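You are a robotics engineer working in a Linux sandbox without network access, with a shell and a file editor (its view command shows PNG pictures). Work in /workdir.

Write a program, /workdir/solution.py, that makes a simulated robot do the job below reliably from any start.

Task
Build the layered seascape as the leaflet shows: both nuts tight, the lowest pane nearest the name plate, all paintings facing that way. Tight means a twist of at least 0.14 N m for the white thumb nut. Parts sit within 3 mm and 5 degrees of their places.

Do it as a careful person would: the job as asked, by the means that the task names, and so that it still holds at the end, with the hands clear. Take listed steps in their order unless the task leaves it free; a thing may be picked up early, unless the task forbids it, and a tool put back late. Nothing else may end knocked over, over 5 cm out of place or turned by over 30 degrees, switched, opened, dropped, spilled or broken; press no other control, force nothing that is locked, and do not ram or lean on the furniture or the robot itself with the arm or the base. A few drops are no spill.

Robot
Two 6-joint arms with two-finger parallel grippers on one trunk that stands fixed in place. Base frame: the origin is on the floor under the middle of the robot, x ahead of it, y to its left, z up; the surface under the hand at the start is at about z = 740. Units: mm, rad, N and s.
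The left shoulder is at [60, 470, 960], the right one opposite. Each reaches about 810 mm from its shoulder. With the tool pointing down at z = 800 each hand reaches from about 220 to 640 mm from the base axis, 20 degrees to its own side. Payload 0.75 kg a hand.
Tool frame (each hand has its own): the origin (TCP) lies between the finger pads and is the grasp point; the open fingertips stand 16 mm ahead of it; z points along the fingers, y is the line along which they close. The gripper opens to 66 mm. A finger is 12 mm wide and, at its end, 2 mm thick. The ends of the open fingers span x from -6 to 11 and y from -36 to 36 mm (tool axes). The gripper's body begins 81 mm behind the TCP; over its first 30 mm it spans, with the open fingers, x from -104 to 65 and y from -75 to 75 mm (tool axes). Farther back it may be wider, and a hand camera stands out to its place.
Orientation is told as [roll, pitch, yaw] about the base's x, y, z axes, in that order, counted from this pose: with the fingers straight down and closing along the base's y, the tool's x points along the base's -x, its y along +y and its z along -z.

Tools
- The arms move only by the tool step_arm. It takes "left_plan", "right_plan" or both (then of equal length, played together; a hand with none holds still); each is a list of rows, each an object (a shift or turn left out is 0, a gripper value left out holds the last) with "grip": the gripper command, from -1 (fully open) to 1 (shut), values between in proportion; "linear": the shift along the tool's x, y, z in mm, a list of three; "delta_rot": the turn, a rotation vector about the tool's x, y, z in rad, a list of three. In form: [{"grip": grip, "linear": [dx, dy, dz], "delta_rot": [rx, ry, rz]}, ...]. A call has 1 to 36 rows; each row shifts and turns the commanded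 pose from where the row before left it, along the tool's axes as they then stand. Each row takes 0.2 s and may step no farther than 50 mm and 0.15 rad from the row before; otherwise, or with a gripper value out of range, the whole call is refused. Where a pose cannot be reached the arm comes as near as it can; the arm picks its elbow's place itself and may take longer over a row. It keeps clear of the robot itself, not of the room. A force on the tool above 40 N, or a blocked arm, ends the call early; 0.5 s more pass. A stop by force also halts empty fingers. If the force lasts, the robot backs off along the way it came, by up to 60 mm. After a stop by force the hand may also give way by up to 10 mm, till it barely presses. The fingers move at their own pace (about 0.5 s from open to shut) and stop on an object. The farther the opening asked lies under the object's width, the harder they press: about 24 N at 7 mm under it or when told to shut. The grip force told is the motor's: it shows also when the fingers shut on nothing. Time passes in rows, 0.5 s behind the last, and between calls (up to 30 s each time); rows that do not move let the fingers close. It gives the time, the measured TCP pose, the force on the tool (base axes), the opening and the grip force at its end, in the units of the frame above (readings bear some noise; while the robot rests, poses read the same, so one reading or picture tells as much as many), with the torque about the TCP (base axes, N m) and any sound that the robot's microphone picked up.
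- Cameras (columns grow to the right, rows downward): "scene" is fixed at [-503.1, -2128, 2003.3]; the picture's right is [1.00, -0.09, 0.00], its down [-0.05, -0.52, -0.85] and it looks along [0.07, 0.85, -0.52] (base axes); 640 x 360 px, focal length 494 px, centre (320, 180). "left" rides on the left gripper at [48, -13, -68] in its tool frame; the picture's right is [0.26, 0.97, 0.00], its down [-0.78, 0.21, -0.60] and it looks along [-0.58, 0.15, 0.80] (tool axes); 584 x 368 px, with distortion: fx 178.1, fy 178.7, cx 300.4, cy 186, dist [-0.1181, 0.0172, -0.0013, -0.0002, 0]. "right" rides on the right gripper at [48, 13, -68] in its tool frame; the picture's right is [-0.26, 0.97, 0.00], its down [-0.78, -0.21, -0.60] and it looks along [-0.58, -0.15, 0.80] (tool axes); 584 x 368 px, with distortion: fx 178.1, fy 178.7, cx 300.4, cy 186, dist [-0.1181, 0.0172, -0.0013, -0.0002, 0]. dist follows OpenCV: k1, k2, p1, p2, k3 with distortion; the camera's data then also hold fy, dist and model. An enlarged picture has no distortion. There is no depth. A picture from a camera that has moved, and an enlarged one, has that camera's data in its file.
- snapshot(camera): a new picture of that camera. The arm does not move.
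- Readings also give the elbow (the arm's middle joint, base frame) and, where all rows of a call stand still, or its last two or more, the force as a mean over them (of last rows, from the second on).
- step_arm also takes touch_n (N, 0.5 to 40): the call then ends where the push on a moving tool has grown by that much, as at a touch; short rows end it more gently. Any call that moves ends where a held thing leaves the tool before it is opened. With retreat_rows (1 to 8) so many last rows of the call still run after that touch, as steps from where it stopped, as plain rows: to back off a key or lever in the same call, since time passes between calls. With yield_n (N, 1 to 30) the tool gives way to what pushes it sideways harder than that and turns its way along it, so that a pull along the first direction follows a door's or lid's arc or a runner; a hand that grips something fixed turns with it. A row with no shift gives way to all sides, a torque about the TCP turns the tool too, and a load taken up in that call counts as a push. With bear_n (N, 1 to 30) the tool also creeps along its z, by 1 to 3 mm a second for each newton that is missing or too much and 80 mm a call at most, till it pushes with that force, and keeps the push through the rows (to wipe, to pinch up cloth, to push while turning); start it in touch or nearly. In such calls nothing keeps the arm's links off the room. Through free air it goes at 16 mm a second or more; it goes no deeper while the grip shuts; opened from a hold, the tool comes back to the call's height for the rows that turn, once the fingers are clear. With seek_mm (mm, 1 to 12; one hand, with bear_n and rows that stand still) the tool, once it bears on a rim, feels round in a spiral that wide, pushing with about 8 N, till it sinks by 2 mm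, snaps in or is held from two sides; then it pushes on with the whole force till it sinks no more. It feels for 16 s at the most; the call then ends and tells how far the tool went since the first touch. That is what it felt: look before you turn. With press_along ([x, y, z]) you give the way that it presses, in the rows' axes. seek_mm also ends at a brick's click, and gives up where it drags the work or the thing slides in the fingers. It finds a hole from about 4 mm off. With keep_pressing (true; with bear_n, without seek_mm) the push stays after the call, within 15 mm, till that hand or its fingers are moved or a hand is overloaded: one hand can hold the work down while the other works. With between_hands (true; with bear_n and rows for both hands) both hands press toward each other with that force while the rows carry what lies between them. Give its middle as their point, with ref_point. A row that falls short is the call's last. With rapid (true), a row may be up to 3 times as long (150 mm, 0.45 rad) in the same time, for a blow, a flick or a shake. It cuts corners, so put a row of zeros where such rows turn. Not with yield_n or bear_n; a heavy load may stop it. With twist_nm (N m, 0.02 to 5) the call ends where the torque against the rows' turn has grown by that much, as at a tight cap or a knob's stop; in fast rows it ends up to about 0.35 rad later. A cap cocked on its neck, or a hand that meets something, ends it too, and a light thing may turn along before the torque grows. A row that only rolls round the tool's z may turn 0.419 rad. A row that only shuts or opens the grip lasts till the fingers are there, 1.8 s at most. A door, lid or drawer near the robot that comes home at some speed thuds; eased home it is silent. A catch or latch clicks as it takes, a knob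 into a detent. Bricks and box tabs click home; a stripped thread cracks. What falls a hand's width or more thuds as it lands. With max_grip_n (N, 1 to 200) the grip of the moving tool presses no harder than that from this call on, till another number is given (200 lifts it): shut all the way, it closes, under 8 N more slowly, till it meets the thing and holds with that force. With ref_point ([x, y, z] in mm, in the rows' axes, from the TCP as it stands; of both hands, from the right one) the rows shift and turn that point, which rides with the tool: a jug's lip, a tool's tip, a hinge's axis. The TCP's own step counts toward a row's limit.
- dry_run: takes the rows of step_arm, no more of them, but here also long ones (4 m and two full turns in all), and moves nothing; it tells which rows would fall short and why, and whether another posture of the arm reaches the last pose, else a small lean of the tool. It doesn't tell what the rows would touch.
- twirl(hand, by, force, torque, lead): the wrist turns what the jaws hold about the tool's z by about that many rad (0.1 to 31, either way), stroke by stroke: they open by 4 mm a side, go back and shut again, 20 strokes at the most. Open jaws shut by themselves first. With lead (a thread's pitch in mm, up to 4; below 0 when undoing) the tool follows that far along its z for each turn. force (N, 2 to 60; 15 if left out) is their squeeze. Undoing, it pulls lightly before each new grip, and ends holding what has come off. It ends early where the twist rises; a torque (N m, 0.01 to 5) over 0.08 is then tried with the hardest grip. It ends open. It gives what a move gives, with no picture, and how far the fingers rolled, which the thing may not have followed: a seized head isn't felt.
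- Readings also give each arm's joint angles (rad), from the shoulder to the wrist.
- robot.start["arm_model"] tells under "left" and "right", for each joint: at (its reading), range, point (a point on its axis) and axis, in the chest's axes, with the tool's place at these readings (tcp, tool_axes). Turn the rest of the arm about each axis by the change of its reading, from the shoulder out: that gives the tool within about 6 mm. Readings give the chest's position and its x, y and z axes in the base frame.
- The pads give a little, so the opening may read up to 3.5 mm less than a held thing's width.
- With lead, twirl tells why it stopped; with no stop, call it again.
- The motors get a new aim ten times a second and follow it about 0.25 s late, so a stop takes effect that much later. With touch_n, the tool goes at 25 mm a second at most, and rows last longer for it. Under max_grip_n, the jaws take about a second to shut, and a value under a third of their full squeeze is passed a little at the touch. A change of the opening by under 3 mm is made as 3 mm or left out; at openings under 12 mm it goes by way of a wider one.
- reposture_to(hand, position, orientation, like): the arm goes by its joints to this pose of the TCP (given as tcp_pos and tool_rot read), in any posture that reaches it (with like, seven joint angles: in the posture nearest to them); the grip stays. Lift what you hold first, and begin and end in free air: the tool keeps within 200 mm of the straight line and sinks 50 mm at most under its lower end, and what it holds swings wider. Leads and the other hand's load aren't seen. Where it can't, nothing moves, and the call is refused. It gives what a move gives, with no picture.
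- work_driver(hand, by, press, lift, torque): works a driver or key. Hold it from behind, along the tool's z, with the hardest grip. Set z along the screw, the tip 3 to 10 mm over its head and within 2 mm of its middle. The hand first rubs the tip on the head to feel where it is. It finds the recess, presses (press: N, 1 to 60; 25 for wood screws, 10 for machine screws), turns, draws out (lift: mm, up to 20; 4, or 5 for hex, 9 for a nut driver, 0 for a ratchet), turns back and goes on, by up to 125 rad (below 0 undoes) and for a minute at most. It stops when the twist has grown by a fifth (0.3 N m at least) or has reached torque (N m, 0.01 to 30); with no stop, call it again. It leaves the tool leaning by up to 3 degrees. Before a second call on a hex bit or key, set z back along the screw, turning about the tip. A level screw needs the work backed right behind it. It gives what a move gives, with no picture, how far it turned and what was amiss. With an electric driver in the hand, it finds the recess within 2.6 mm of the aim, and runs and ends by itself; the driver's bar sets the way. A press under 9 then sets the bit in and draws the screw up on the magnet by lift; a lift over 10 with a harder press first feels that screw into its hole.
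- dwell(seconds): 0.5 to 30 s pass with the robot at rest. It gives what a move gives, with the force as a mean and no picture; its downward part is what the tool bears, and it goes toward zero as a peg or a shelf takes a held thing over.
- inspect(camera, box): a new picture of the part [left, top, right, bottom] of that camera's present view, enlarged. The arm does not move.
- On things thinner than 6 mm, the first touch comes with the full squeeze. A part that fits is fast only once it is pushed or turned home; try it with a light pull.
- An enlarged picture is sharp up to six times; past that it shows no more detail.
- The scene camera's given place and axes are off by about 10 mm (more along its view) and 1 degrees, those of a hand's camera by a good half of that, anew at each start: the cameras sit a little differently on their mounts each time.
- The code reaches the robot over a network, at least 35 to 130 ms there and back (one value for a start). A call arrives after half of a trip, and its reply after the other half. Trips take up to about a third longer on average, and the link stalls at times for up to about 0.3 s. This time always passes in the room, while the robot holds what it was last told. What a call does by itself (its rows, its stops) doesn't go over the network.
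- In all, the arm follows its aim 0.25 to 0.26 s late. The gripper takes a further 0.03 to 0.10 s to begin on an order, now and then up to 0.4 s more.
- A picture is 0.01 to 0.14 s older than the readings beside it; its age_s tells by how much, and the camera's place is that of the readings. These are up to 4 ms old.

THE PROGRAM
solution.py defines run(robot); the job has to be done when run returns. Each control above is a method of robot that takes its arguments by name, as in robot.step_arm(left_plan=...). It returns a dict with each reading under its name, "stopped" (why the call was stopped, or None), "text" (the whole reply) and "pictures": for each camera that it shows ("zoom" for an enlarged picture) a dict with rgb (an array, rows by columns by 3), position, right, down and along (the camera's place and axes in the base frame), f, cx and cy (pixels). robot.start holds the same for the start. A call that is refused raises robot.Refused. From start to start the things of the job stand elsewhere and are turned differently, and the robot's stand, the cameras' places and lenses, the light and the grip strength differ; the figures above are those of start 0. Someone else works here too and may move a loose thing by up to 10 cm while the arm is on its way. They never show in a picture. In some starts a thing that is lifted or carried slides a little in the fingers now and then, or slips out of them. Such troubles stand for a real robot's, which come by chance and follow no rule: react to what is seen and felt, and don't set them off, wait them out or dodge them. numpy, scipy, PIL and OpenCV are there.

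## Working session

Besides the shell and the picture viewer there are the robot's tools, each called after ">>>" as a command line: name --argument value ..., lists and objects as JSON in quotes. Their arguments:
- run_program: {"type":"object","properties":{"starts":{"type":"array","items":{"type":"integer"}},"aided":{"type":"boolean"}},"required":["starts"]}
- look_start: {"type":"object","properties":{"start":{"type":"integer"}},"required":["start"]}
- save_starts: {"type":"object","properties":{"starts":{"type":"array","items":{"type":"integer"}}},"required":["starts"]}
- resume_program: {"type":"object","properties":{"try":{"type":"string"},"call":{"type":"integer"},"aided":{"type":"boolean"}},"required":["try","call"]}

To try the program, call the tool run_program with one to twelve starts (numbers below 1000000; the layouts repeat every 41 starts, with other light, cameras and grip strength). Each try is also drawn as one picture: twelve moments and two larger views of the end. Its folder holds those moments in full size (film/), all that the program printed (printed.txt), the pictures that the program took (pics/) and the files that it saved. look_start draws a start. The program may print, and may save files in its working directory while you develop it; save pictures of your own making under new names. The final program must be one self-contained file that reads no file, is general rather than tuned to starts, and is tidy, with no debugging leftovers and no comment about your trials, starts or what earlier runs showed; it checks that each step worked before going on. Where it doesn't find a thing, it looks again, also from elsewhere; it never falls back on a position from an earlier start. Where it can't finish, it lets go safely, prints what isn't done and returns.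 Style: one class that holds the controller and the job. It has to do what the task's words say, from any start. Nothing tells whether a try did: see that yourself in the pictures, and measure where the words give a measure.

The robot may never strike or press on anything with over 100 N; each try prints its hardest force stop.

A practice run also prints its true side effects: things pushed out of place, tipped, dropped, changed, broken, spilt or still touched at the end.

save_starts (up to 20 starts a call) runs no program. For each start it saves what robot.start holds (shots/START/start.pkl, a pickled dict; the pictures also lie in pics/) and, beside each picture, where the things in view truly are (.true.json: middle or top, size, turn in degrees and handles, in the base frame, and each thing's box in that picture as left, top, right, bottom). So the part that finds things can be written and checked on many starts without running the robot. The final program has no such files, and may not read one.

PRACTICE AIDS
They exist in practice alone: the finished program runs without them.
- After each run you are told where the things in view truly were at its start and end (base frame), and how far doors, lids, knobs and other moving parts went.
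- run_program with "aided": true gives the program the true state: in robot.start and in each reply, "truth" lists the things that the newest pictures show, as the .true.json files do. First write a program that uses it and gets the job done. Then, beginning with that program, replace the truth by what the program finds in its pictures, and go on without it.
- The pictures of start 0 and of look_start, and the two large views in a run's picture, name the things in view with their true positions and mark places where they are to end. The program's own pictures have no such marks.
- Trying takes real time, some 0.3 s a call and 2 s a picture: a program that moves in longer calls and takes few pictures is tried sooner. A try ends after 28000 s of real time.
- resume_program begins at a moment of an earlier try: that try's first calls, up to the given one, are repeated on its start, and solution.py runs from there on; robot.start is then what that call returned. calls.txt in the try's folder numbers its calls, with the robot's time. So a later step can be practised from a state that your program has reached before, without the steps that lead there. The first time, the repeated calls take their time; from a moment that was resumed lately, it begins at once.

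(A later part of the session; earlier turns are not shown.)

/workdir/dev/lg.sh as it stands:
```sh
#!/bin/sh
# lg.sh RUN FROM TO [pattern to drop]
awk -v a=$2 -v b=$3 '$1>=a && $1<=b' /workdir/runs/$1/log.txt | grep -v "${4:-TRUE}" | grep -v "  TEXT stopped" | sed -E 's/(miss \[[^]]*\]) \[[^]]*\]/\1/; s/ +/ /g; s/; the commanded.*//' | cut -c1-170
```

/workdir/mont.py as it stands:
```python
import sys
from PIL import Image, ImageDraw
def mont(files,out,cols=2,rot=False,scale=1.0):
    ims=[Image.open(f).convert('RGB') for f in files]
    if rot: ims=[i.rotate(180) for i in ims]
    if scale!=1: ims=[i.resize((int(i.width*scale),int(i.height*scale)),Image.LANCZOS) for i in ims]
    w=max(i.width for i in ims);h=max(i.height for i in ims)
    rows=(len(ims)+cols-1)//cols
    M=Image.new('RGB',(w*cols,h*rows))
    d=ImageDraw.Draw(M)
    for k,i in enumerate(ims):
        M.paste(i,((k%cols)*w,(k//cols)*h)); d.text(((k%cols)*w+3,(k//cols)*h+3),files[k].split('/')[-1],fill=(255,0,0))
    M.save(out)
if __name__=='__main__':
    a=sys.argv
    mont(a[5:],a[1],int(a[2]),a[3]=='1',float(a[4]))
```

>>> run_program --starts '[82,83,84,87,91,100,119,120]' --aided true

```text
start 82: the program ran to its end; ended at 914 s after 531 calls; force stops 0; side effects: sea boat is still touched; picture: runs/023_start82/film.png
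truly, at the start (base frame, mm): seascape base middle [535.0, 30.0, 778.0], turned -90.0 degrees; light bar middle [388.0, 13.0, 758.0], turned 10.0 degrees; notched rail middle [545.0, 169.0, 763.0], turned 90.0 degrees; notched rail middle [544.0, -144.0, 763.0], turned 91.0 degrees; sand pane middle [405.0, -245.0, 775.0], turned -90.0 degrees; surf pane middle [390.0, 305.0, 781.0], turned -90.0 degrees; wave pane middle [515.0, -245.0, 787.0], turned -90.0 degrees; boat pane middle [475.0, 305.0, 793.0], turned -90.0 degrees; lighthouse pane middle [560.0, 305.0, 799.0], turned -90.0 degrees; hill pane middle [630.0, -265.0, 805.0], turned -90.0 degrees; sunset pane middle [653.0, 325.0, 811.0], turned -90.0 degrees; white thumb nut middle [466.0, -101.0, 759.0], turned 167.0 degrees; white thumb nut middle [422.0, 285.0, 759.0], turned -178.0 degrees; seascape board middle [605.0, 30.0, 751.0], turned -90.0 degrees
truly, at the end (base frame, mm): seascape base middle [410.0, 80.0, 778.0], turned -92.0 degrees; light bar middle [411.0, 79.0, 771.0], turned 88.0 degrees; notched rail middle [413.0, 146.0, 785.0], turned 88.0 degrees; notched rail middle [409.0, 15.0, 785.0], turned -92.0 degrees; sand pane middle [345.0, 82.0, 806.0], turned -92.0 degrees; surf pane middle [367.0, 81.0, 812.0], turned -92.0 degrees; wave pane middle [387.0, 81.0, 818.0], turned -92.0 degrees; boat pane middle [279.0, 328.0, 977.0], turned -178.0 degrees; lighthouse pane middle [560.0, 305.0, 799.0], turned -90.0 degrees; hill pane middle [630.0, -265.0, 805.0], turned -90.0 degrees; sunset pane middle [655.0, 325.0, 811.0], turned -90.0 degrees; white thumb nut middle [408.0, 9.0, 807.0], turned -6.0 degrees; white thumb nut middle [412.0, 152.0, 807.0], turned -83.0 degrees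; blue glass block middle [625.0, 478.0, 751.0], turned 75.0 degrees; teal t-shirt middle [523.0, -620.0, 770.0], its own corners (two of the hem, then the upper outer ends) [[446.0, -599.0, 742.0], [512.0, -649.0, 745.0], [511.0, -706.0, 741.0], [468.0, -531.0, 741.0]], the middle of its top edge [622.0, -645.0, 749.0], 18% lying open
Traceback (most recent call last):
  File "solution.py", line 1216, in search
    views = self.survey()
  File "solution.py", line 1838, in survey
    if s.surveys>MAXSURVEY: raise KeyboardInterrupt('dev survey limit')
                            ^^^^^^^^^^^^^^^^^^^^^^^^^^^^^^^^^^^^^^^^^^^
KeyboardInterrupt: dev survey limit

start 83: the program ran to its end; ended at 855 s after 500 calls; force stops 0; side effects: none; picture: runs/023_start83/film.png
truly, at the start (base frame, mm): seascape base middle [535.0, 24.0, 778.0], turned -89.0 degrees; light bar middle [390.0, 34.0, 758.0], turned 7.0 degrees; notched rail middle [523.0, 177.0, 763.0], turned -110.0 degrees; notched rail middle [547.0, -115.0, 763.0], turned -89.0 degrees; sand pane middle [409.0, -253.0, 775.0], turned -89.0 degrees; surf pane middle [386.0, 297.0, 781.0], turned -89.0 degrees; wave pane middle [519.0, -251.0, 787.0], turned -89.0 degrees; boat pane middle [471.0, 298.0, 793.0], turned -89.0 degrees; lighthouse pane middle [556.0, 299.0, 799.0], turned -89.0 degrees; hill pane middle [634.0, -270.0, 805.0], turned -89.0 degrees; sunset pane middle [648.0, 321.0, 811.0], turned -89.0 degrees; white thumb nut middle [467.0, -219.0, 759.0], turned -22.0 degrees; white thumb nut middle [339.0, 254.0, 759.0], turned 17.0 degrees; seascape board middle [605.0, 25.0, 751.0], turned -89.0 degrees
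truly, at the end (base frame, mm): seascape base middle [429.0, 30.0, 778.0], turned -103.0 degrees; light bar middle [429.0, 31.0, 771.0], turned 77.0 degrees; notched rail middle [444.0, 94.0, 785.0], turned 77.0 degrees; notched rail middle [415.0, -34.0, 785.0], turned -103.0 degrees; sand pane middle [365.0, 44.0, 806.0], turned -102.0 degrees; surf pane middle [387.0, 40.0, 812.0], turned -103.0 degrees; wave pane middle [408.0, 35.0, 818.0], turned -102.0 degrees; boat pane middle [429.0, 30.0, 824.0], turned -103.0 degrees; lighthouse pane middle [448.0, 25.0, 830.0], turned -103.0 degrees; hill pane middle [472.0, 20.0, 836.0], turned -103.0 degrees; sunset pane middle [494.0, 15.0, 842.0], turned -103.0 degrees; white thumb nut middle [413.0, -40.0, 807.0], turned -32.0 degrees; white thumb nut middle [445.0, 100.0, 807.0], turned 86.0 degrees; teal t-shirt middle [524.0, -620.0, 770.0], its own corners (two of the hem, then the upper outer ends) [[446.0, -599.0, 742.0], [512.0, -649.0, 745.0], [511.0, -706.0, 741.0], [468.0, -531.0, 741.0]], the middle of its top edge [622.0, -645.0, 749.0], 18% lying open

start 84: the program ran to its end; ended at 456 s after 269 calls; force stops 0; side effects: none; picture: runs/023_start84/film.png
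truly, at the start (base frame, mm): seascape base middle [477.0, 42.0, 778.0], turned -90.0 degrees; light bar middle [327.0, 42.0, 758.0], turned 0.0 degrees; notched rail middle [487.0, 182.0, 763.0], turned 90.0 degrees; notched rail middle [488.0, -97.0, 763.0], turned -90.0 degrees; sand pane middle [348.0, -233.0, 775.0], turned -90.0 degrees; surf pane middle [332.0, 317.0, 781.0], turned -90.0 degrees; wave pane middle [458.0, -233.0, 787.0], turned -90.0 degrees; boat pane middle [417.0, 317.0, 793.0], turned -90.0 degrees; lighthouse pane middle [502.0, 317.0, 799.0], turned -90.0 degrees; hill pane middle [573.0, -252.0, 805.0], turned -90.0 degrees; sunset pane middle [594.0, 338.0, 811.0], turned -90.0 degrees; white thumb nut middle [284.0, 162.0, 759.0], turned 100.0 degrees; white thumb nut middle [469.0, 320.0, 759.0], turned -176.0 degrees; seascape board middle [547.0, 42.0, 751.0], turned -90.0 degrees; seascape leaflet middle [719.0, 43.0, 883.0], turned -90.0 degrees; teal t-shirt middle [473.0, -570.0, 770.0], its own corners (two of the hem, then the upper outer ends) [[396.0, -549.0, 742.0], [462.0, -599.0, 745.0], [461.0, -656.0, 741.0], [418.0, -481.0, 741.0]], the middle of its top edge [572.0, -595.0, 749.0], 18% lying open
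truly, at the end (base frame, mm): seascape base middle [409.0, 23.0, 778.0], turned -88.0 degrees; light bar middle [408.0, 22.0, 771.0], turned 92.0 degrees; notched rail middle [407.0, 89.0, 785.0], turned 92.0 degrees; notched rail middle [412.0, -42.0, 785.0], turned -88.0 degrees; sand pane middle [348.0, -233.0, 775.0], turned -90.0 degrees; surf pane middle [332.0, 317.0, 781.0], turned -90.0 degrees; wave pane middle [458.0, -233.0, 787.0], turned -90.0 degrees; boat pane middle [417.0, 317.0, 793.0], turned -90.0 degrees; lighthouse pane middle [501.0, 387.0, 799.0], turned -89.0 degrees; hill pane middle [573.0, -253.0, 805.0], turned -90.0 degrees; sunset pane middle [596.0, 338.0, 811.0], turned -90.0 degrees; white thumb nut middle [301.0, -136.0, 759.0], turned -76.0 degrees; white thumb nut middle [515.0, 143.0, 760.0], turned 144.0 degrees; seascape board middle [547.0, 42.0, 751.0], turned -90.0 degrees; seascape leaflet middle [719.0, 43.0, 883.0], turned -90.0 degrees; teal t-shirt middle [473.0, -570.0, 770.0], its own corners (two of the hem, then the upper outer ends) [[396.0, -549.0, 742.0], [462.0, -599.0, 745.0], [461.0, -656.0, 741.0], [418.0, -481.0, 741.0]], the middle of its top edge [572.0, -595.0, 749.0], 18% lying open
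Traceback (most recent call last):
  File "solution.py", line 1849, in g
    r.say(name.upper(),*[getattr(x,'name',x) for x in a if isinstance(x,str) or hasattr(x,'name')]); out=f(s,*a,**k)
                                                                                                         ~^^^^^^^^^^
  File "solution.py", line 1672, in stage
    raise RuntimeError(f"no hand can take the {thing.name} to its place")
RuntimeError: no hand can take the nut to its place

start 87: the program ran to its end; ended at 1016 s after 615 calls; force stops 0; side effects: none; picture: runs/023_start87/film.png
truly, at the start (base frame, mm): seascape base middle [535.0, 13.0, 778.0], turned -89.0 degrees; light bar middle [376.0, -80.0, 758.0], turned -164.0 degrees; notched rail middle [478.0, 180.0, 763.0], turned 85.0 degrees; notched rail middle [548.0, -126.0, 763.0], turned -89.0 degrees; sand pane middle [410.0, -264.0, 775.0], turned -89.0 degrees; surf pane middle [386.0, 285.0, 781.0], turned -89.0 degrees; wave pane middle [520.0, -263.0, 787.0], turned -89.0 degrees; boat pane middle [470.0, 287.0, 793.0], turned -89.0 degrees; lighthouse pane middle [555.0, 288.0, 799.0], turned -89.0 degrees; hill pane middle [635.0, -281.0, 805.0], turned -89.0 degrees; sunset pane middle [648.0, 310.0, 811.0], turned -89.0 degrees; white thumb nut middle [343.0, 210.0, 759.0], turned 65.0 degrees; seascape board middle [605.0, 14.0, 751.0], turned -89.0 degrees
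truly, at the end (base frame, mm): seascape base middle [404.0, 35.0, 778.0], turned -75.0 degrees; light bar middle [404.0, 34.0, 771.0], turned -75.0 degrees; notched rail middle [388.0, 98.0, 785.0], turned 105.0 degrees; notched rail middle [421.0, -28.0, 785.0], turned -75.0 degrees; sand pane middle [341.0, 18.0, 806.0], turned -75.0 degrees; surf pane middle [362.0, 24.0, 812.0], turned -75.0 degrees; wave pane middle [383.0, 30.0, 818.0], turned -75.0 degrees; boat pane middle [444.0, 26.0, 798.0], turned -87.0 degrees; lighthouse pane middle [573.0, 276.0, 763.0], turned -83.0 degrees; hill pane middle [636.0, -352.0, 805.0], turned -89.0 degrees; sunset pane middle [650.0, 310.0, 811.0], turned -89.0 degrees; white thumb nut middle [422.0, -34.0, 807.0], turned 66.0 degrees; white thumb nut middle [386.0, 104.0, 807.0], turned -53.0 degrees; blue glass block middle [625.0, 478.0, 751.0], turned 75.0 degrees; blue glass block middle [708.0, 477.0, 751.0], turned -100.0 degrees; green glass block middle [622.0, 593.0, 751.0], turned -15.0 degrees
Traceback (most recent call last):
  File "solution.py", line 1849, in g
    r.say(name.upper(),*[getattr(x,'name',x) for x in a if isinstance(x,str) or hasattr(x,'name')]); out=f(s,*a,**k)
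                                                                                                         ~^^^^^^^^^^
  File "solution.py", line 1235, in locate
    raise RuntimeError(f"the {thing.name} can't be found")
RuntimeError: the lighthouse pane can't be found

start 91: the program ran to its end; ended at 1058 s after 641 calls; force stops 0; side effects: none; picture: runs/023_start91/film.png
truly, at the start (base frame, mm): seascape base middle [486.0, 139.0, 778.0], turned -88.0 degrees; light bar middle [337.0, 133.0, 758.0], turned 2.0 degrees; notched rail middle [491.0, 278.0, 763.0], turned 92.0 degrees; notched rail middle [502.0, 0.0, 763.0], turned -88.0 degrees; sand pane middle [367.0, -141.0, 775.0], turned -88.0 degrees; surf pane middle [332.0, 408.0, 781.0], turned -88.0 degrees; wave pane middle [477.0, -137.0, 787.0], turned -88.0 degrees; boat pane middle [416.0, 411.0, 793.0], turned -88.0 degrees; lighthouse pane middle [501.0, 414.0, 799.0], turned -88.0 degrees; hill pane middle [592.0, -153.0, 805.0], turned -88.0 degrees; sunset pane middle [593.0, 438.0, 811.0], turned -88.0 degrees; white thumb nut middle [288.0, 80.0, 759.0], turned -85.0 degrees; white thumb nut middle [358.0, 14.0, 759.0], turned 51.0 degrees; seascape board middle [556.0, 141.0, 751.0], turned -88.0 degrees; teal t-shirt middle [474.0, -470.0, 770.0], its own corners (two of the hem, then the upper outer ends) [[396.0, -449.0, 742.0], [462.0, -499.0, 745.0], [461.0, -556.0, 741.0], [418.0, -381.0, 741.0]], the middle of its top edge [572.0, -495.0, 749.0], 18% lying open; seascape leaflet middle [728.0, 148.0, 883.0], turned -88.0 degrees
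truly, at the end (base frame, mm): seascape base middle [397.0, 76.0, 778.0], turned -88.0 degrees; light bar middle [398.0, 75.0, 771.0], turned -88.0 degrees; notched rail middle [396.0, 141.0, 785.0], turned 91.0 degrees; notched rail middle [399.0, 10.0, 785.0], turned -88.0 degrees; sand pane middle [331.0, 74.0, 806.0], turned -89.0 degrees; surf pane middle [353.0, 75.0, 812.0], turned -89.0 degrees; wave pane middle [375.0, 75.0, 818.0], turned -89.0 degrees; boat pane middle [374.0, 406.0, 764.0], turned -88.0 degrees; lighthouse pane middle [501.0, 414.0, 799.0], turned -88.0 degrees; hill pane middle [592.0, -153.0, 805.0], turned -88.0 degrees; sunset pane middle [596.0, 438.0, 811.0], turned -88.0 degrees; white thumb nut middle [396.0, 147.0, 807.0], turned 21.0 degrees; white thumb nut middle [399.0, 4.0, 807.0], turned 160.0 degrees; teal t-shirt middle [474.0, -470.0, 770.0], its own corners (two of the hem, then the upper outer ends) [[396.0, -449.0, 742.0], [462.0, -499.0, 745.0], [461.0, -556.0, 741.0], [418.0, -381.0, 741.0]], the middle of its top edge [572.0, -495.0, 749.0], 18% lying open; blue glass block middle [575.0, 628.0, 751.0], turned 75.0 degrees; seascape board middle [557.0, 141.0, 751.0], turned -88.0 degrees
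Traceback (most recent call last):
  File "solution.py", line 1849, in g
    r.say(name.upper(),*[getattr(x,'name',x) for x in a if isinstance(x,str) or hasattr(x,'name')]); out=f(s,*a,**k)
                                                                                                         ~^^^^^^^^^^
  File "solution.py", line 1699, in mount
    raise RuntimeError(f"the {thing.name} doesn't go into its place")
RuntimeError: the boat pane doesn't go into its place

start 100: the program ran to its end; ended at 553 s after 346 calls; force stops 4, the hardest at 58 N; side effects: none; picture: runs/023_start100/film.png
truly, at the start (base frame, mm): seascape base middle [508.0, -47.0, 778.0], turned -177.0 degrees; light bar middle [304.0, -105.0, 758.0], turned -2.0 degrees; notched rail middle [495.0, 117.0, 763.0], turned 89.0 degrees; notched rail middle [443.0, -177.0, 763.0], turned 92.0 degrees; sand pane middle [345.0, -294.0, 775.0], turned -91.0 degrees; surf pane middle [343.0, 256.0, 781.0], turned -91.0 degrees; wave pane middle [455.0, -296.0, 787.0], turned -91.0 degrees; boat pane middle [428.0, 254.0, 793.0], turned -91.0 degrees; lighthouse pane middle [513.0, 252.0, 799.0], turned -91.0 degrees; hill pane middle [569.0, -319.0, 805.0], turned -91.0 degrees; sunset pane middle [606.0, 270.0, 811.0], turned -91.0 degrees; white thumb nut middle [380.0, -279.0, 759.0], turned -171.0 degrees; white thumb nut middle [388.0, 326.0, 759.0], turned 110.0 degrees; seascape board middle [551.0, -24.0, 751.0], turned -91.0 degrees; seascape leaflet middle [723.0, -28.0, 883.0], turned -91.0 degrees
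truly, at the end (base frame, mm): seascape base middle [363.0, 281.0, 788.0], turned -112.0 degrees; light bar middle [363.0, 281.0, 781.0], turned -112.0 degrees; notched rail middle [388.0, 341.0, 795.0], turned 68.0 degrees; notched rail middle [338.0, 220.0, 795.0], turned -112.0 degrees; sand pane middle [345.0, -294.0, 775.0], turned -91.0 degrees; surf pane middle [373.0, 361.0, 752.0], turned -95.0 degrees; wave pane middle [455.0, -296.0, 787.0], turned -91.0 degrees; boat pane middle [463.0, 349.0, 752.0], turned -90.0 degrees; lighthouse pane middle [518.0, 292.0, 799.0], turned -91.0 degrees; hill pane middle [569.0, -319.0, 805.0], turned -91.0 degrees; sunset pane middle [608.0, 270.0, 811.0], turned -91.0 degrees; white thumb nut middle [380.0, -279.0, 759.0], turned -171.0 degrees; white thumb nut middle [390.0, 347.0, 823.0], turned 103.0 degrees; blue glass block middle [575.0, 428.0, 751.0], turned 75.0 degrees; green glass block middle [572.0, 543.0, 751.0], turned -15.0 degrees; blue glass block middle [658.0, 428.0, 751.0], turned -100.0 degrees
Traceback (most recent call last):
  File "solution.py", line 1216, in search
    views = self.survey()
  File "solution.py", line 1838, in survey
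    if s.surveys>MAXSURVEY: raise KeyboardInterrupt('dev survey limit')
                            ^^^^^^^^^^^^^^^^^^^^^^^^^^^^^^^^^^^^^^^^^^^
KeyboardInterrupt: dev survey limit

start 119: the program ran to its end; ended at 1121 s after 688 calls; force stops 1, the hardest at 46 N; side effects: sea wave is still touched; picture: runs/023_start119/film.png
truly, at the start (base frame, mm): seascape base middle [474.0, 34.0, 778.0], turned -11.0 degrees; light bar middle [352.0, -178.0, 758.0], turned -4.0 degrees; notched rail middle [545.0, 170.0, 763.0], turned 90.0 degrees; notched rail middle [543.0, -108.0, 763.0], turned -90.0 degrees; sand pane middle [402.0, -243.0, 775.0], turned -90.0 degrees; surf pane middle [391.0, 307.0, 781.0], turned -90.0 degrees; wave pane middle [512.0, -244.0, 787.0], turned -90.0 degrees; boat pane middle [476.0, 307.0, 793.0], turned -90.0 degrees; lighthouse pane middle [561.0, 306.0, 799.0], turned -90.0 degrees; hill pane middle [627.0, -264.0, 805.0], turned -90.0 degrees; sunset pane middle [654.0, 326.0, 811.0], turned -90.0 degrees; white thumb nut middle [455.0, -188.0, 759.0], turned 96.0 degrees; white thumb nut middle [349.0, 178.0, 759.0], turned -165.0 degrees; seascape board middle [604.0, 31.0, 751.0], turned -90.0 degrees; seascape leaflet middle [776.0, 30.0, 883.0], turned -90.0 degrees
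truly, at the end (base frame, mm): seascape base middle [411.0, 58.0, 778.0], turned -75.0 degrees; light bar middle [412.0, 57.0, 771.0], turned 105.0 degrees; notched rail middle [394.0, 121.0, 785.0], turned 105.0 degrees; notched rail middle [429.0, -5.0, 785.0], turned -74.0 degrees; sand pane middle [348.0, 40.0, 806.0], turned -74.0 degrees; surf pane middle [370.0, 46.0, 812.0], turned -74.0 degrees; wave pane middle [290.0, 330.0, 973.0], turned 0.0 degrees; boat pane middle [452.0, 56.0, 797.0], turned -81.0 degrees; lighthouse pane middle [561.0, 306.0, 799.0], turned -90.0 degrees; hill pane middle [627.0, -264.0, 805.0], turned -90.0 degrees; sunset pane middle [656.0, 325.0, 811.0], turned -90.0 degrees; white thumb nut middle [430.0, -11.0, 807.0], turned 110.0 degrees; white thumb nut middle [392.0, 127.0, 807.0], turned -68.0 degrees; teal t-shirt middle [523.0, -620.0, 770.0], its own corners (two of the hem, then the upper outer ends) [[446.0, -599.0, 742.0], [512.0, -649.0, 745.0], [511.0, -706.0, 741.0], [468.0, -531.0, 741.0]], the middle of its top edge [622.0, -645.0, 749.0], 18% lying open
Traceback (most recent call last):
  File "solution.py", line 1216, in search
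    views = self.survey()
  File "solution.py", line 1838, in survey
    if s.surveys>MAXSURVEY: raise KeyboardInterrupt('dev survey limit')
                            ^^^^^^^^^^^^^^^^^^^^^^^^^^^^^^^^^^^^^^^^^^^
KeyboardInterrupt: dev survey limit

start 120: the program ran to its end; ended at 865 s after 516 calls; force stops 0; side effects: none; picture: runs/023_start120/film.png
truly, at the start (base frame, mm): seascape base middle [478.0, -31.0, 778.0], turned -90.0 degrees; light bar middle [317.0, -26.0, 758.0], turned -27.0 degrees; notched rail middle [487.0, 109.0, 763.0], turned 90.0 degrees; notched rail middle [489.0, -170.0, 763.0], turned -90.0 degrees; sand pane middle [349.0, -306.0, 775.0], turned -90.0 degrees; surf pane middle [332.0, 244.0, 781.0], turned -90.0 degrees; wave pane middle [459.0, -306.0, 787.0], turned -90.0 degrees; boat pane middle [417.0, 244.0, 793.0], turned -90.0 degrees; lighthouse pane middle [502.0, 244.0, 799.0], turned -90.0 degrees; hill pane middle [575.0, -325.0, 805.0], turned -90.0 degrees; sunset pane middle [594.0, 265.0, 811.0], turned -90.0 degrees; white thumb nut middle [324.0, -139.0, 759.0], turned -155.0 degrees; white thumb nut middle [386.0, 379.0, 750.0], turned 3.0 degrees; seascape board middle [548.0, -30.0, 751.0], turned -90.0 degrees
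truly, at the end (base frame, mm): seascape base middle [390.0, 14.0, 778.0], turned -90.0 degrees; light bar middle [391.0, 13.0, 771.0], turned 90.0 degrees; notched rail middle [391.0, 79.0, 785.0], turned 90.0 degrees; notched rail middle [391.0, -52.0, 785.0], turned -90.0 degrees; sand pane middle [325.0, 14.0, 806.0], turned -90.0 degrees; surf pane middle [347.0, 14.0, 812.0], turned -90.0 degrees; wave pane middle [367.0, 14.0, 818.0], turned -90.0 degrees; boat pane middle [380.0, 12.0, 829.0], turned -99.0 degrees; lighthouse pane middle [502.0, 244.0, 799.0], turned -90.0 degrees; hill pane middle [575.0, -325.0, 805.0], turned -90.0 degrees; sunset pane middle [597.0, 265.0, 811.0], turned -90.0 degrees; white thumb nut middle [390.0, -58.0, 807.0], turned 32.0 degrees; white thumb nut middle [391.0, 85.0, 807.0], turned 173.0 degrees; seascape board middle [548.0, -30.0, 751.0], turned -90.0 degrees; seascape leaflet middle [720.0, -29.0, 883.0], turned -90.0 degrees; teal t-shirt middle [473.0, -670.0, 770.0], its own corners (two of the hem, then the upper outer ends) [[396.0, -649.0, 742.0], [462.0, -699.0, 745.0], [461.0, -756.0, 741.0], [418.0, -581.0, 741.0]], the middle of its top edge [572.0, -695.0, 749.0], 18% lying open
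Traceback (most recent call last):
  File "solution.py", line 1849, in g
    r.say(name.upper(),*[getattr(x,'name',x) for x in a if isinstance(x,str) or hasattr(x,'name')]); out=f(s,*a,**k)
                                                                                                         ~^^^^^^^^^^
  File "solution.py", line 1699, in mount
    raise RuntimeError(f"the {thing.name} doesn't go into its place")
RuntimeError: the boat pane doesn't go into its place
```

```bash
cd /workdir && cat > dev/sum.sh <<'E'
#!/bin/sh
# one line per run: steps with tries
for d in /workdir/runs/$1_*; do printf "%s: " $(basename $d | sed 's/.*start//'); awk '/ MARK /{printf "%s@%d ", $3, $1} /ENTERED -> False/{printf "x"} /ENTERED -> True/{printf "+"} / RECOVER [a-z]/{printf "R(%d)",$1} / LOCATE [a-z]/{printf "L%s(%d)",substr($3,1,2),$1} /STOPPED/{printf "S(%d)",$1} /out of reach/{printf "O(%d)",$1} /SET_DOWN [a-z]/{printf "d"} /TAKE_HOLD -> False/{printf "t"} /SCREW -> False/{printf "N(%d)",$1} /SCREW -> True/{printf "n"}' $d/log.txt; echo; done
E
chmod +x dev/sum.sh; dev/sum.sh 023
```

```text
100: found@47 +bar@70 d++rails@132 near@176 xxxxxxxxxdS(279)S(281)S(282)S(283)Lnu(286)
119: found@46 +bar@69 ++rails@114 dnear@261 +n+nnuts@389 +sand@415 +surf@442 +wave@470 xxxxx+O(570)S(580)Lbo(582)tLbo(594)tx+O(635)xLba(663)
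120: found@46 +bar@67 ++rails@111 dnear@138 +n+nnuts@287 +sand@313 +surf@341 +wave@368 xxxxx+O(463)Lbo(466)Lbo(474)tLbo(479)tLbo(484)tLbo(489)tLbo(494)tLbo(499)tLbo(504)tLbo(509)tLbo(514)t
82: found@47 +bar@70 d++rails@130 dnear@158 +n+nnuts@317 +sand@344 +surf@371 +wave@398 xxxxxxLba(506)
83: found@48 +bar@71 +d+rails@131 near@142 +n+nnuts@307 +sand@334 +surf@361 +wave@388 +boat@416 +lighthouse@443 +hill@471 +sunset@498 
84: found@48 +bar@71 ++rails@115 ddnear@247 S(256)R(256)Lnu(258)
87: found@47 +bar@70 +S(100)R(100)Lra(102)+rails@126 dnear@177 +n+nnuts@308 +sand@334 +surf@361 S(370)R(370)Lwa(372)+wave@401 xxx+boat@468 xxxxxxxxxdLli(607)
91: found@46 +bar@67 Lra(70)t++rails@125 ddnear@179 +n+nnuts@334 +sand@361 +surf@388 x+wave@429 xxxxxxxxxdO(581)Lbo(583)Lbo(591)tLbo(598)tLbo(603)tLbo(608)tLbo(613)tLbo(624)tLbo(629)tLbo(634)tLbo(639)t
```

```bash
cd /workdir && dev/lg.sh 023_start100 176 206 "TRUE [^ws]\|TRUE s[aue][nr]\|TRUE wave" | cut -c1-200 | head -70; echo; dev/lg.sh 023_start100 270 286 "TRUE [^w]\|TRUE wave" | cut -c1-150 | head -30
```

```text
176 TRUE seascape base [387.0, -23.0, 778.0] yaw -101.0 z [750.0, 806.0] tilt=0
176 MATCH base
176 see base True 0.76/495/1.0 moved (0.1,1.6,-0.5|-0.1,0.2,0.3) pose (391.4,-17.9,750.0|-0.0,0.1,-10.9)
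176 MATCH -> True
176 see light bar True 0.92/116/3.0 0.95/116/1.2 0.95/116/0.3 moved (-0.4,-0.4,0.0|0.2,0.1,-0.2) pose (-0.4,-0.1,14.0|0.2,0.1,0.1)
176 MOUNT light bar
176 MOUNT -> None
176 PLAN base ('right', 0, 0.0, 38.0, '(-1.5,0.0,40.0|0.0,0.0,180.0)')
176 DRAG -> None
176 MARK near t 299.5
176 MOUNT nut
176 STAGE nut
176 PLAN nut ('left', 0, 0.0, 36.7, '(1.5,0.0,20.0|0.0,0.0,0.0)')
176 STAGE -> ..
176 PICK nut
176 TAKE_HOLD nut
178 travel left True [393.13 330.93 804.92] miss [ 3.76 -0.71 -0.58]
179 see nut True 0.36/31/1.9 0.72/31/2.3 0.73/31/0.9 moved (4.2,2.2,0.5|0.0,-0.2,-0.0) pose (394.9,333.0,749.9|-0.0,0.0,-0.0)
180 glide left True miss [-0.58 -0.15 -0.09] F [3.3, -0.8, 5.4] op 36.7 
181 glide left True miss [-1.05 0.64 0.51] F [-8.7, 3.1, 4.7] op 36.7 
182 glide left True miss [0.2 0.32 3.11] F [-11.2, 3.2, 14.1] op 36.3 
183 grip left 0 -> 18.9 33.3
183 TAKE_HOLD -> True
184 glide left True miss [0.71 1.04 1.35] F [-1.2, 0.0, -8.9] op 18.9 in base (-62.7,346.0,36.3|-0.1,-0.2,11.0)
184 PICK -> True
184 INSERT left
185 travel right True [ 300. -330. 1000.] miss [0.94 0.18 0.43]
186 travel left True [404.34 54.34 847.89] miss [0.79 0.08 0.9 ]
187 TRUE white thumb nut [400.0, 47.0, 836.0] yaw -148.0 z [827.0, 845.0] tilt=2
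187 see base True 0.68/518/2.3 0.68/518/1.8 0.68/519/0.8 moved (-1.8,1.3,-0.7|0.2,-0.2,-0.1) pose (390.2,-16.9,750.0|0.0,0.0,-10.9)
187 see nut False 0.32/32/0.7 0.33/32/0.4 0.34/32/0.2 moved (-0.0,-0.0,0.0|-0.0,0.0,0.0) pose (2.3,0.0,22.9|-0.0,-179.9,-0.0)
188 glide left True miss [0.91 0.21 0.91] F [2.9, -3.2, 5.5] op 18.9 in base (0.9,71.9,66.9|-0.3,0.2,118.6)
189 TRUE white thumb nut [398.0, 48.0, 826.0] yaw -148.0 z [817.0, 836.0] tilt=2
189 see base True 0.68/525/1.1 0.68/525/0.8 0.68/525/0.4 moved (-0.1,0.1,0.2|0.0,-0.1,-0.0) pose (390.0,-16.7,750.0|-0.0,-0.0,-10.9)
189 see nut False 0.35/32/0.4 0.35/32/0.3 0.36/33/0.3 moved (0.0,0.0,0.0|0.0,-0.0,-0.0) pose (2.3,0.0,22.9|-0.0,-179.9,-0.0)
190 glide left True miss [-0.2 1.18 -0.65] F [-3.7, 5.6, 4.0] op 18.9 in base (-0.4,72.7,58.3|-0.1,-0.0,118.5)
191 glide left True miss [0.2 0.06 0.45] F [-11.9, 15.0, 3.4] op 18.9 in base (0.2,71.7,55.4|0.0,-0.1,118.5)
192 glide left True miss [ 0.69 -0.66 3.57] F [-3.5, 4.2, 7.4] op 18.9 in base (0.8,71.1,55.4|-0.0,-0.2,118.6)
194 ENTERED left
195 TRUE seascape base [386.0, -22.0, 778.0] yaw -101.0 z [750.0, 806.0] tilt=0
195 TRUE white thumb nut [399.0, 49.0, 813.0] yaw -148.0 z [804.0, 822.0] tilt=0
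195 see base True 0.68/536/4.6 0.68/534/1.8 0.68/534/0.9 moved (-1.8,0.5,-0.4|0.0,-0.1,0.5) pose (388.4,-16.0,749.9|0.0,-0.1,-10.4)
195 see nut False 0.32/32/0.4 0.30/32/0.3 0.34/31/0.5 moved (0.0,0.0,0.0|-0.0,0.0,0.0) pose (2.3,0.0,22.9|-0.0,-179.9,-0.0)
195 ENTERED -> False
196 glide left True miss [0.73 0.18 0.61] F [-0.7, 0.3, -8.1] op 18.7 in base (5.0,72.6,67.6|0.1,-0.2,118.8)
197 travel left True [400.3 56.66 847.87] miss [ 0.65 -2.27 2.11]
198 TRUE seascape base [385.0, -19.0, 778.0] yaw -100.0 z [750.0, 806.0] tilt=0
198 TRUE white thumb nut [395.0, 46.0, 837.0] yaw -147.0 z [828.0, 846.0] tilt=1
198 see base True 0.68/514/3.9 0.68/513/1.7 0.68/513/0.9 moved (-1.0,1.9,-0.5|0.2,0.1,0.1) pose (388.3,-15.3,749.9|-0.0,-0.2,-10.3)
198 see nut False 0.32/32/0.7 0.32/32/0.3 0.32/31/0.3 moved (0.0,0.0,0.0|0.0,-0.0,0.0) pose (2.3,0.0,22.9|-0.0,-179.9,-0.0)
199 glide left True miss [-0.04 0.69 -0.58] F [3.4, -4.0, 4.8] op 18.7 in base (-0.3,72.3,65.4|0.3,-0.0,118.7)
200 TRUE white thumb nut [394.0, 51.0, 825.0] yaw -148.0 z [815.0, 834.0] tilt=1
200 see base True 0.69/529/1.4 0.69/529/0.7 0.69/529/0.4 moved (-0.1,0.6,-0.2|0.0,-0.0,-0.0) pose (388.2,-15.1,749.9|-0.0,-0.2,-10.3)
200 see nut False 0.34/32/0.3 0.34/32/0.2 0.36/32/0.5 moved (-0.0,-0.0,0.0|-0.0,0.0,-0.0) pose (2.3,0.0,22.9|-0.0,-179.9,-0.0)
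201 glide left True miss [-0.16 0.33 -1.34] F [-0.2, 0.1, 3.8] op 18.7 in base (-0.3,72.0,57.6|0.4,-0.1,118.6)
202 glide left True miss [ 0.09 -0.03 0.78] F [2.6, -2.8, 8.1] op 18.7 in base (0.0,71.7,55.8|0.3,-0.2,118.5)
203 glide left True miss [ 0.39 -0.26 3.77] F [8.1, -10.7, 13.6] op 18.7 in base (0.5,71.4,55.6|-0.1,-0.1,118.5)
204 ENTERED left
205 TRUE white thumb nut [395.0, 50.0, 815.0] yaw -147.0 z [806.0, 824.0] tilt=1
205 see base True 0.68/539/1.4 0.68/539/1.1 0.68/539/0.8 moved (0.1,0.7,-0.5|0.1,-0.1,-0.0) pose (388.3,-14.9,749.9|-0.0,-0.2,-10.3)
205 see nut False 0.30/32/0.4 0.30/32/0.3 0.33/33/0.6 moved (0.0,0.0,-0.0|0.0,-0.0,0.0) pose (2.3,0.0,22.9|-0.0,-179.9,-0.0)
205 ENTERED -> False
206 glide left True miss [0.5 0.57 2.12] F [1.9, -3.2, -7.6] op 18.7 in base (2.1,70.9,69.1|-0.7,0.1,118.9)

270 TRUE white thumb nut [394.0, 56.0, 833.0] yaw -146.0 z [824.0, 842.0] tilt=1
270 see base True 0.68/524/0.6 0.69/524/0.5 0.68/524/0.4 moved (-0.1,0.0,0.1|-0.0,-0.0,0.0) pose (386.4,-10.0,749.9|-0.3,-0.5,-9.0)
270 see nut False 0.31/32/0.3 0.31/32/0.2 0.28/30/0.5 moved (0.0,0.0,0.0|0.0,0.0,-0.0) pose (2.3,0.0,22.9|-0.0,-179.9,-0.0)
271 glide left True miss [0.59 0.09 0.75] F [2.8, -2.8, 5.4] op 18.7 in base (2.9,72.6,66.7|-0.0,-0.0,118.5)
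272 TRUE white thumb nut [394.0, 56.0, 826.0] yaw -147.0 z [817.0, 835.0] tilt=1
272 see base True 0.69/522/0.7 0.69/522/0.5 0.69/522/0.5 moved (0.1,0.1,0.0|0.0,-0.0,0.0) pose (386.5,-9.9,749.9|-0.3,-0.5,-9.0)
272 see nut False 0.26/32/0.3 0.28/31/0.5 0.29/34/0.5 moved (0.0,-0.0,0.0|-0.0,0.0,-0.0) pose (2.3,0.0,22.9|-0.0,-179.9,-0.0)
273 glide left True miss [ 0.09 -0.09 0.87] F [3.2, -1.9, 5.9] op 18.7 in base (2.5,72.4,59.9|0.1,-0.1,118.5)
274 glide left True miss [ 0.62 -0.07 0.13] F [3.3, -2.5, 5.9] op 18.7 in base (3.0,72.5,55.1|0.0,-0.2,118.5)
275 glide left True miss [ 0.36 -0.03 1.45] F [9.5, -8.3, 13.7] op 18.7 in base (2.8,72.5,53.2|-0.0,-0.2,118.7)
276 ENTERED left
277 TRUE white thumb nut [393.0, 56.0, 813.0] yaw -147.0 z [804.0, 822.0] tilt=0
277 see base True 0.68/529/3.0 0.69/529/1.2 0.69/529/0.8 moved (-0.6,0.4,-0.2|0.0,0.1,0.3) pose (386.2,-9.7,749.9|-0.3,-0.5,-8.8)
277 see nut False 0.36/32/0.3 0.37/32/0.3 0.39/31/0.6 moved (-0.0,-0.0,0.0|-0.0,-0.0,0.0) pose (2.3,0.0,22.9|-0.0,-179.9,-0.0)
277 ENTERED -> False
278 glide left True miss [-1.98 0.62 -9.45] F [-0.8, 0.3, -14.5] op 18.7 in base (1.5,72.7,57.5|0.8,-0.6,118.2)
278 INSERT -> False
278 SET_DOWN left
279 STOPPED step_arm stopped in row 26 (left hand): the force on the tool passed its limit at 54 N (the readings are from after the stop)
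279 TEXT stops so far: 1, the hardest at 54 N
279 travel left False [397.22 332.97 798.87] miss [ 4.6 5.17 28.93]
280 TRUE white thumb nut [391.0, 334.0, 819.0] yaw 102.0 z [809.0, 829.0] tilt=5
280 see nut False 0.27/31/0.2 0.27/32/0.8 0.33/35/1.3 moved (0.0,0.0,0.0|0.0,-0.0,0.0) pose (2.3,0.0,22.9|-0.0,-179.9,-0.0)
281 STOPPED step_arm stopped in row 4 (left hand): the force on the tool passed its limit at 49 N (the readings are from after the stop)
281 TEXT stops so far: 2, the hardest at 54 N
281 glide left False miss [ 4.65 5.42 40.71] F [-5.1, 2.2, 0.7] op 18.0 in base (-38.8,346.1,56.8|1.0,-1.0,7.4)
282 STOPPED step_arm stopped in row 4 (left hand): the force on the tool passed its limit at 58 N (the readings are from after the stop)
282 TEXT stops so far: 3, the hardest at 58 N
282 glide left False miss [ 5.9 5.22 55.76] F [-3.1, 0.7, -3.1] op 18.0 in base (-37.2,346.4,57.3|1.4,-2.1,5.6)
283 STOPPED step_arm stopped in row 6 (left hand): the force on the tool passed its limit at 47 N (the readings are from after the stop)
```

```bash
cd /workdir && dev/lg.sh 023_start84 247 270 "TRUE [^w]\|TRUE wave" | cut -c1-170 | head -50; awk '$1>=115 && $1<=247' runs/023_start84/log.txt | grep -E "^[0-9]+ (DRAG|MAKE_WAY|SET_DOWN|TAKE_HOLD|PLAN base)|TRUE seascape base" | cut -c1-100
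```

```text
247 MATCH base
247 see base True 0.66/485/0.5 moved (-0.9,-1.0,0.1|0.0,-0.0,0.2) pose (404.6,23.4,750.0|0.0,0.0,2.3)
247 MATCH -> True
247 see light bar True 0.97/120/0.6 0.97/121/0.3 0.97/122/0.2 moved (0.1,0.1,-0.0|-0.0,0.0,0.0) pose (-0.9,-0.8,14.3|0.6,0.5,-179.9)
247 MOUNT light bar
247 MOUNT -> None
247 DRAG -> None
247 MARK near t 421.4
247 MOUNT nut
247 STAGE nut
247 PLAN nut ('left', 0, 0.0, 36.7, '(1.5,0.0,20.0|0.0,0.0,0.0)')
247 STAGE -> ..
247 PICK nut
247 TAKE_HOLD nut
249 travel left True [530.72 224.78 804.83] miss [1.12 1.53 1.44]
250 see nut True 0.80/34/0.8 0.80/34/0.5 0.80/34/0.2 moved (-0.8,-0.3,-0.0|-0.0,0.1,0.0) pose (532.6,224.9,749.8|0.2,-0.0,-179.7)
251 glide left True miss [-0.27 0.45 0.69] F [3.4, -1.8, 3.5] op 38.2 
252 glide left True miss [ 0.09 0.29 -0.44] F [1.2, -0.7, 4.3] op 38.2 
253 glide left True miss [ 1.54 -0.53 1.53] F [-14.4, 8.3, 3.1] op 38.2 
254 grip left 0 -> 18.7 26.0
254 TAKE_HOLD -> True
255 glide left True miss [-1.45 0.34 -1.25] F [-0.4, -0.1, -7.3] op 18.7 in base (134.7,195.2,33.7|-0.0,0.7,177.7)
255 PICK -> True
255 INSERT left
256 STOPPED step_arm stopped in row 15 (left hand): the held thing left the tool
256 RECOVER left nut
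256 RELEASE left nut
257 grip left 36.7 -> 37.1 0.0
258 glide left True miss [-0.5 0.54 -4.14] F [0.3, -0.7, -7.7] op 37.1 
258 RELEASE -> None
258 LOCATE nut
260 travel left True [442.67 144.74 930.95] miss [ 0.53 -2.75 -2.5 ]
261 TRUE white thumb nut [515.0, 143.0, 760.0] yaw 144.0 z [748.0, 772.0] tilt=90
261 see nut False 0.01/18/0.1 0.01/18/0.1 0.03/18/0.5 moved (0.0,0.0,-0.0|0.0,-0.0,-0.0) pose (503.3,185.3,750.0|-0.0,-0.0,-107.2)
261 MATCH nut
261 MATCH -> False
262 travel left True [462.73 136.79 934.96] miss [-0.92 -0.33 2.36]
263 see nut False 0.01/17/0.1 0.01/17/0.1 0.01/17/0.1 moved (-0.0,0.0,0.0|-0.0,-0.0,-0.0) pose (503.3,185.3,750.0|-0.0,-0.0,-107.2)
263 MATCH nut
263 MATCH -> False
264 travel left True [515.43 218.24 943.06] miss [-0.99 0.18 -2.06]
265 see nut False 0.00/17/0.0 0.00/17/0.1 0.15/17/0.9 moved (0.0,0.0,0.0|-0.0,0.0,-0.0) pose (503.3,185.3,750.0|-0.0,-0.0,-107.2)
265 MATCH nut
265 MATCH -> False
266 travel left True [499.13 173.19 946.08] miss [0.47 0.33 2.13]
267 see nut False 0.01/17/0.0 0.01/17/0.1 0.01/17/0.2 moved (-0.0,0.0,0.0|0.0,0.0,0.0) pose (503.3,185.3,750.0|-0.0,-0.0,-107.2)
267 MATCH nut
267 MATCH -> False
267 SEARCH nut
267 EXAMINE nut
115 MAKE_WAY nut
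115 TAKE_HOLD lighthouse pane
122 TAKE_HOLD -> True
126 MAKE_WAY -> True
126 MAKE_WAY nut
126 MAKE_WAY -> False
126 TAKE_HOLD nut
133 TAKE_HOLD -> True
134 SET_DOWN left
142 SET_DOWN -> None
142 MAKE_WAY nut
142 MAKE_WAY -> False
142 TAKE_HOLD nut
149 TAKE_HOLD -> True
150 SET_DOWN left
158 SET_DOWN -> None
158 DRAG
158 PLAN base ('left', 0, 4.9, 38.0, '(-1.5,0.0,40.0|0.0,0.0,180.0)')
158 PLAN base ('left', 0, 0.0, 38.0, '(-5.4,0.0,38.8|-25.1,0.0,178.2)')
158 TAKE_HOLD base
166 TAKE_HOLD -> True
170     TRUE seascape base [412.0, 20.0, 778.0] yaw -89.0 z [750.0, 806.0] tilt=0
170 PLAN base ('left', 0, 0.4, 38.0, '(-1.5,0.0,40.0|0.0,0.0,180.0)')
170 PLAN base ('left', 0, -0.1, 38.0, '(-4.2,0.0,39.5|-12.6,0.0,179.6)')
170 TAKE_HOLD base
177 TAKE_HOLD -> True
181     TRUE seascape base [412.0, 22.0, 778.0] yaw -89.0 z [750.0, 806.0] tilt=0
181 PLAN base ('left', 0, 0.4, 38.0, '(-1.5,0.0,40.0|0.0,0.0,180.0)')
181 PLAN base ('left', 0, -0.1, 38.0, '(-4.2,0.0,39.5|-12.6,0.0,179.6)')
181 TAKE_HOLD base
188 TAKE_HOLD -> True
192     TRUE seascape base [412.0, 23.0, 778.0] yaw -88.0 z [750.0, 806.0] tilt=0
192 PLAN base ('left', 0, 0.3, 38.0, '(-1.5,0.0,40.0|0.0,0.0,180.0)')
192 PLAN base ('left', 0, -0.1, 38.0, '(-4.2,0.0,39.5|-12.6,0.0,179.6)')
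192 TAKE_HOLD base
199 TAKE_HOLD -> True
203     TRUE seascape base [411.0, 24.0, 778.0] yaw -88.0 z [750.0, 806.0] tilt=0
203 PLAN base ('left', 0, 0.3, 38.0, '(-1.5,0.0,40.0|0.0,0.0,180.0)')
203 PLAN base ('left', 0, -0.1, 38.0, '(-4.2,0.0,39.5|-12.6,0.0,179.6)')
203 TAKE_HOLD base
210 TAKE_HOLD -> True
214     TRUE seascape base [411.0, 25.0, 778.0] yaw -88.0 z [750.0, 806.0] tilt=0
214 PLAN base ('left', 0, 0.2, 38.0, '(-1.5,0.0,40.0|0.0,0.0,180.0)')
214 PLAN base ('left', 0, -0.0, 38.0, '(-4.2,0.0,39.5|-12.6,0.0,179.6)')
214 TAKE_HOLD base
221 TAKE_HOLD -> True
225     TRUE seascape base [410.0, 24.0, 778.0] yaw -88.0 z [750.0, 806.0] tilt=0
225 PLAN base ('left', 0, 0.2, 38.0, '(-1.5,0.0,40.0|0.0,0.0,180.0)')
225 PLAN base ('left', 0, -0.1, 38.0, '(-4.2,0.0,39.5|-12.6,0.0,179.6)')
225 TAKE_HOLD base
232 TAKE_HOLD -> True
236 PLAN base ('left', 0, 0.2, 38.0, '(-1.5,0.0,40.0|0.0,0.0,180.0)')
236 PLAN base ('left', 0, -0.1, 38.0, '(-4.2,0.0,39.5|-12.6,0.0,179.6)')
236 TAKE_HOLD base
243 TAKE_HOLD -> True
247     TRUE seascape base [409.0, 23.0, 778.0] yaw -88.0 z [750.0, 806.0] tilt=0
247 DRAG -> None
247 TAKE_HOLD nut
```

```bash
cd /workdir && dev/lg.sh 023_start84 268 270 "TRUE [^w]\|TRUE wave" | cut -c1-170 | head -20; dev/lg.sh 023_start84 170 181 "TRUE" | grep -E "glide|see base" | cut -c1-170; python3 mont.py /tmp/m.png 2 0 0.55 runs/023_start100/ov187.jpg runs/023_start100/ov195.jpg runs/023_start84/ov269.jpg runs/023_start83/ov492.jpg 2>&1 | tail -1; ls runs/023_start83/ov4[89]*
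```

```text
268 travel left True [471.76 127.88 860.58] miss [-1.12 0.53 -2.88]
269 MATCH nut
269 see nut True 0.92/42/1.1 moved (-0.2,0.3,-2.4|0.0,-5.5,0.0) pose (515.3,149.9,760.4|86.9,-27.8,-27.8)
269 MATCH -> True
269 EXAMINE -> True
269 SEARCH -> None
269 LOCATE -> None
269 RECOVER -> None
269 STAGE nut
269 PLAN nut False
269 MAKE_WAY nut
269 PLAN nut False
269 MAKE_WAY -> False
269 PLAN nut False
269 Traceback (most recent call last):
170 see base True 0.64/515/0.9 moved (0.1,2.3,0.4|-0.1,0.1,0.3) pose (407.5,21.1,750.0|-0.0,0.0,1.3)
173 see base True 0.71/500/1.4 0.71/500/1.0 0.71/500/0.8 moved (0.6,0.5,-0.3|0.0,-0.0,0.1) pose (407.5,20.9,750.0|0.0,0.1,1.3)
174 glide left True miss [-0.53 0.4 -1.19] F [-3.5, 3.6, 3.5] op 37.8 
175 glide left True miss [ 1.6 -1.35 1.56] F [1.2, -2.0, 5.2] op 37.8 
176 glide left True miss [ 0.99 -0.52 0.6 ] F [2.9, -2.5, 5.0] op 37.8 
178 glide left True miss [11.76 8.09 2.9 ] F [8.2, -0.5, 6.5] op 21.2 
180 glide left True miss [ 0.67 0.99 -0.4 ] F [-0.8, -0.6, -7.5] op 38.2 
181 see base True 0.69/527/0.9 moved (0.4,1.6,-0.2|0.1,0.1,-0.1) pose (407.7,22.0,750.0|0.0,0.1,1.5)
FileNotFoundError: [Errno 2] No such file or directory: 'runs/023_start83/ov492.jpg'
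runs/023_start83/ov483.jpg
runs/023_start83/ov484.jpg
runs/023_start83/ov486.jpg
runs/023_start83/ov487.jpg
runs/023_start83/ov493.jpg
runs/023_start83/ov494.jpg
runs/023_start83/ov497.jpg
runs/023_start83/ov498.jpg
```

```bash
cd /workdir && python3 mont.py /tmp/m.png 2 0 0.6 runs/023_start100/ov187.jpg runs/023_start100/ov195.jpg runs/023_start84/ov269.jpg runs/023_start83/ov487.jpg runs/023_start83/ov498.jpg runs/023_start83/ov405.jpg 2>&1 | tail -1
```

```text
(no output)
```

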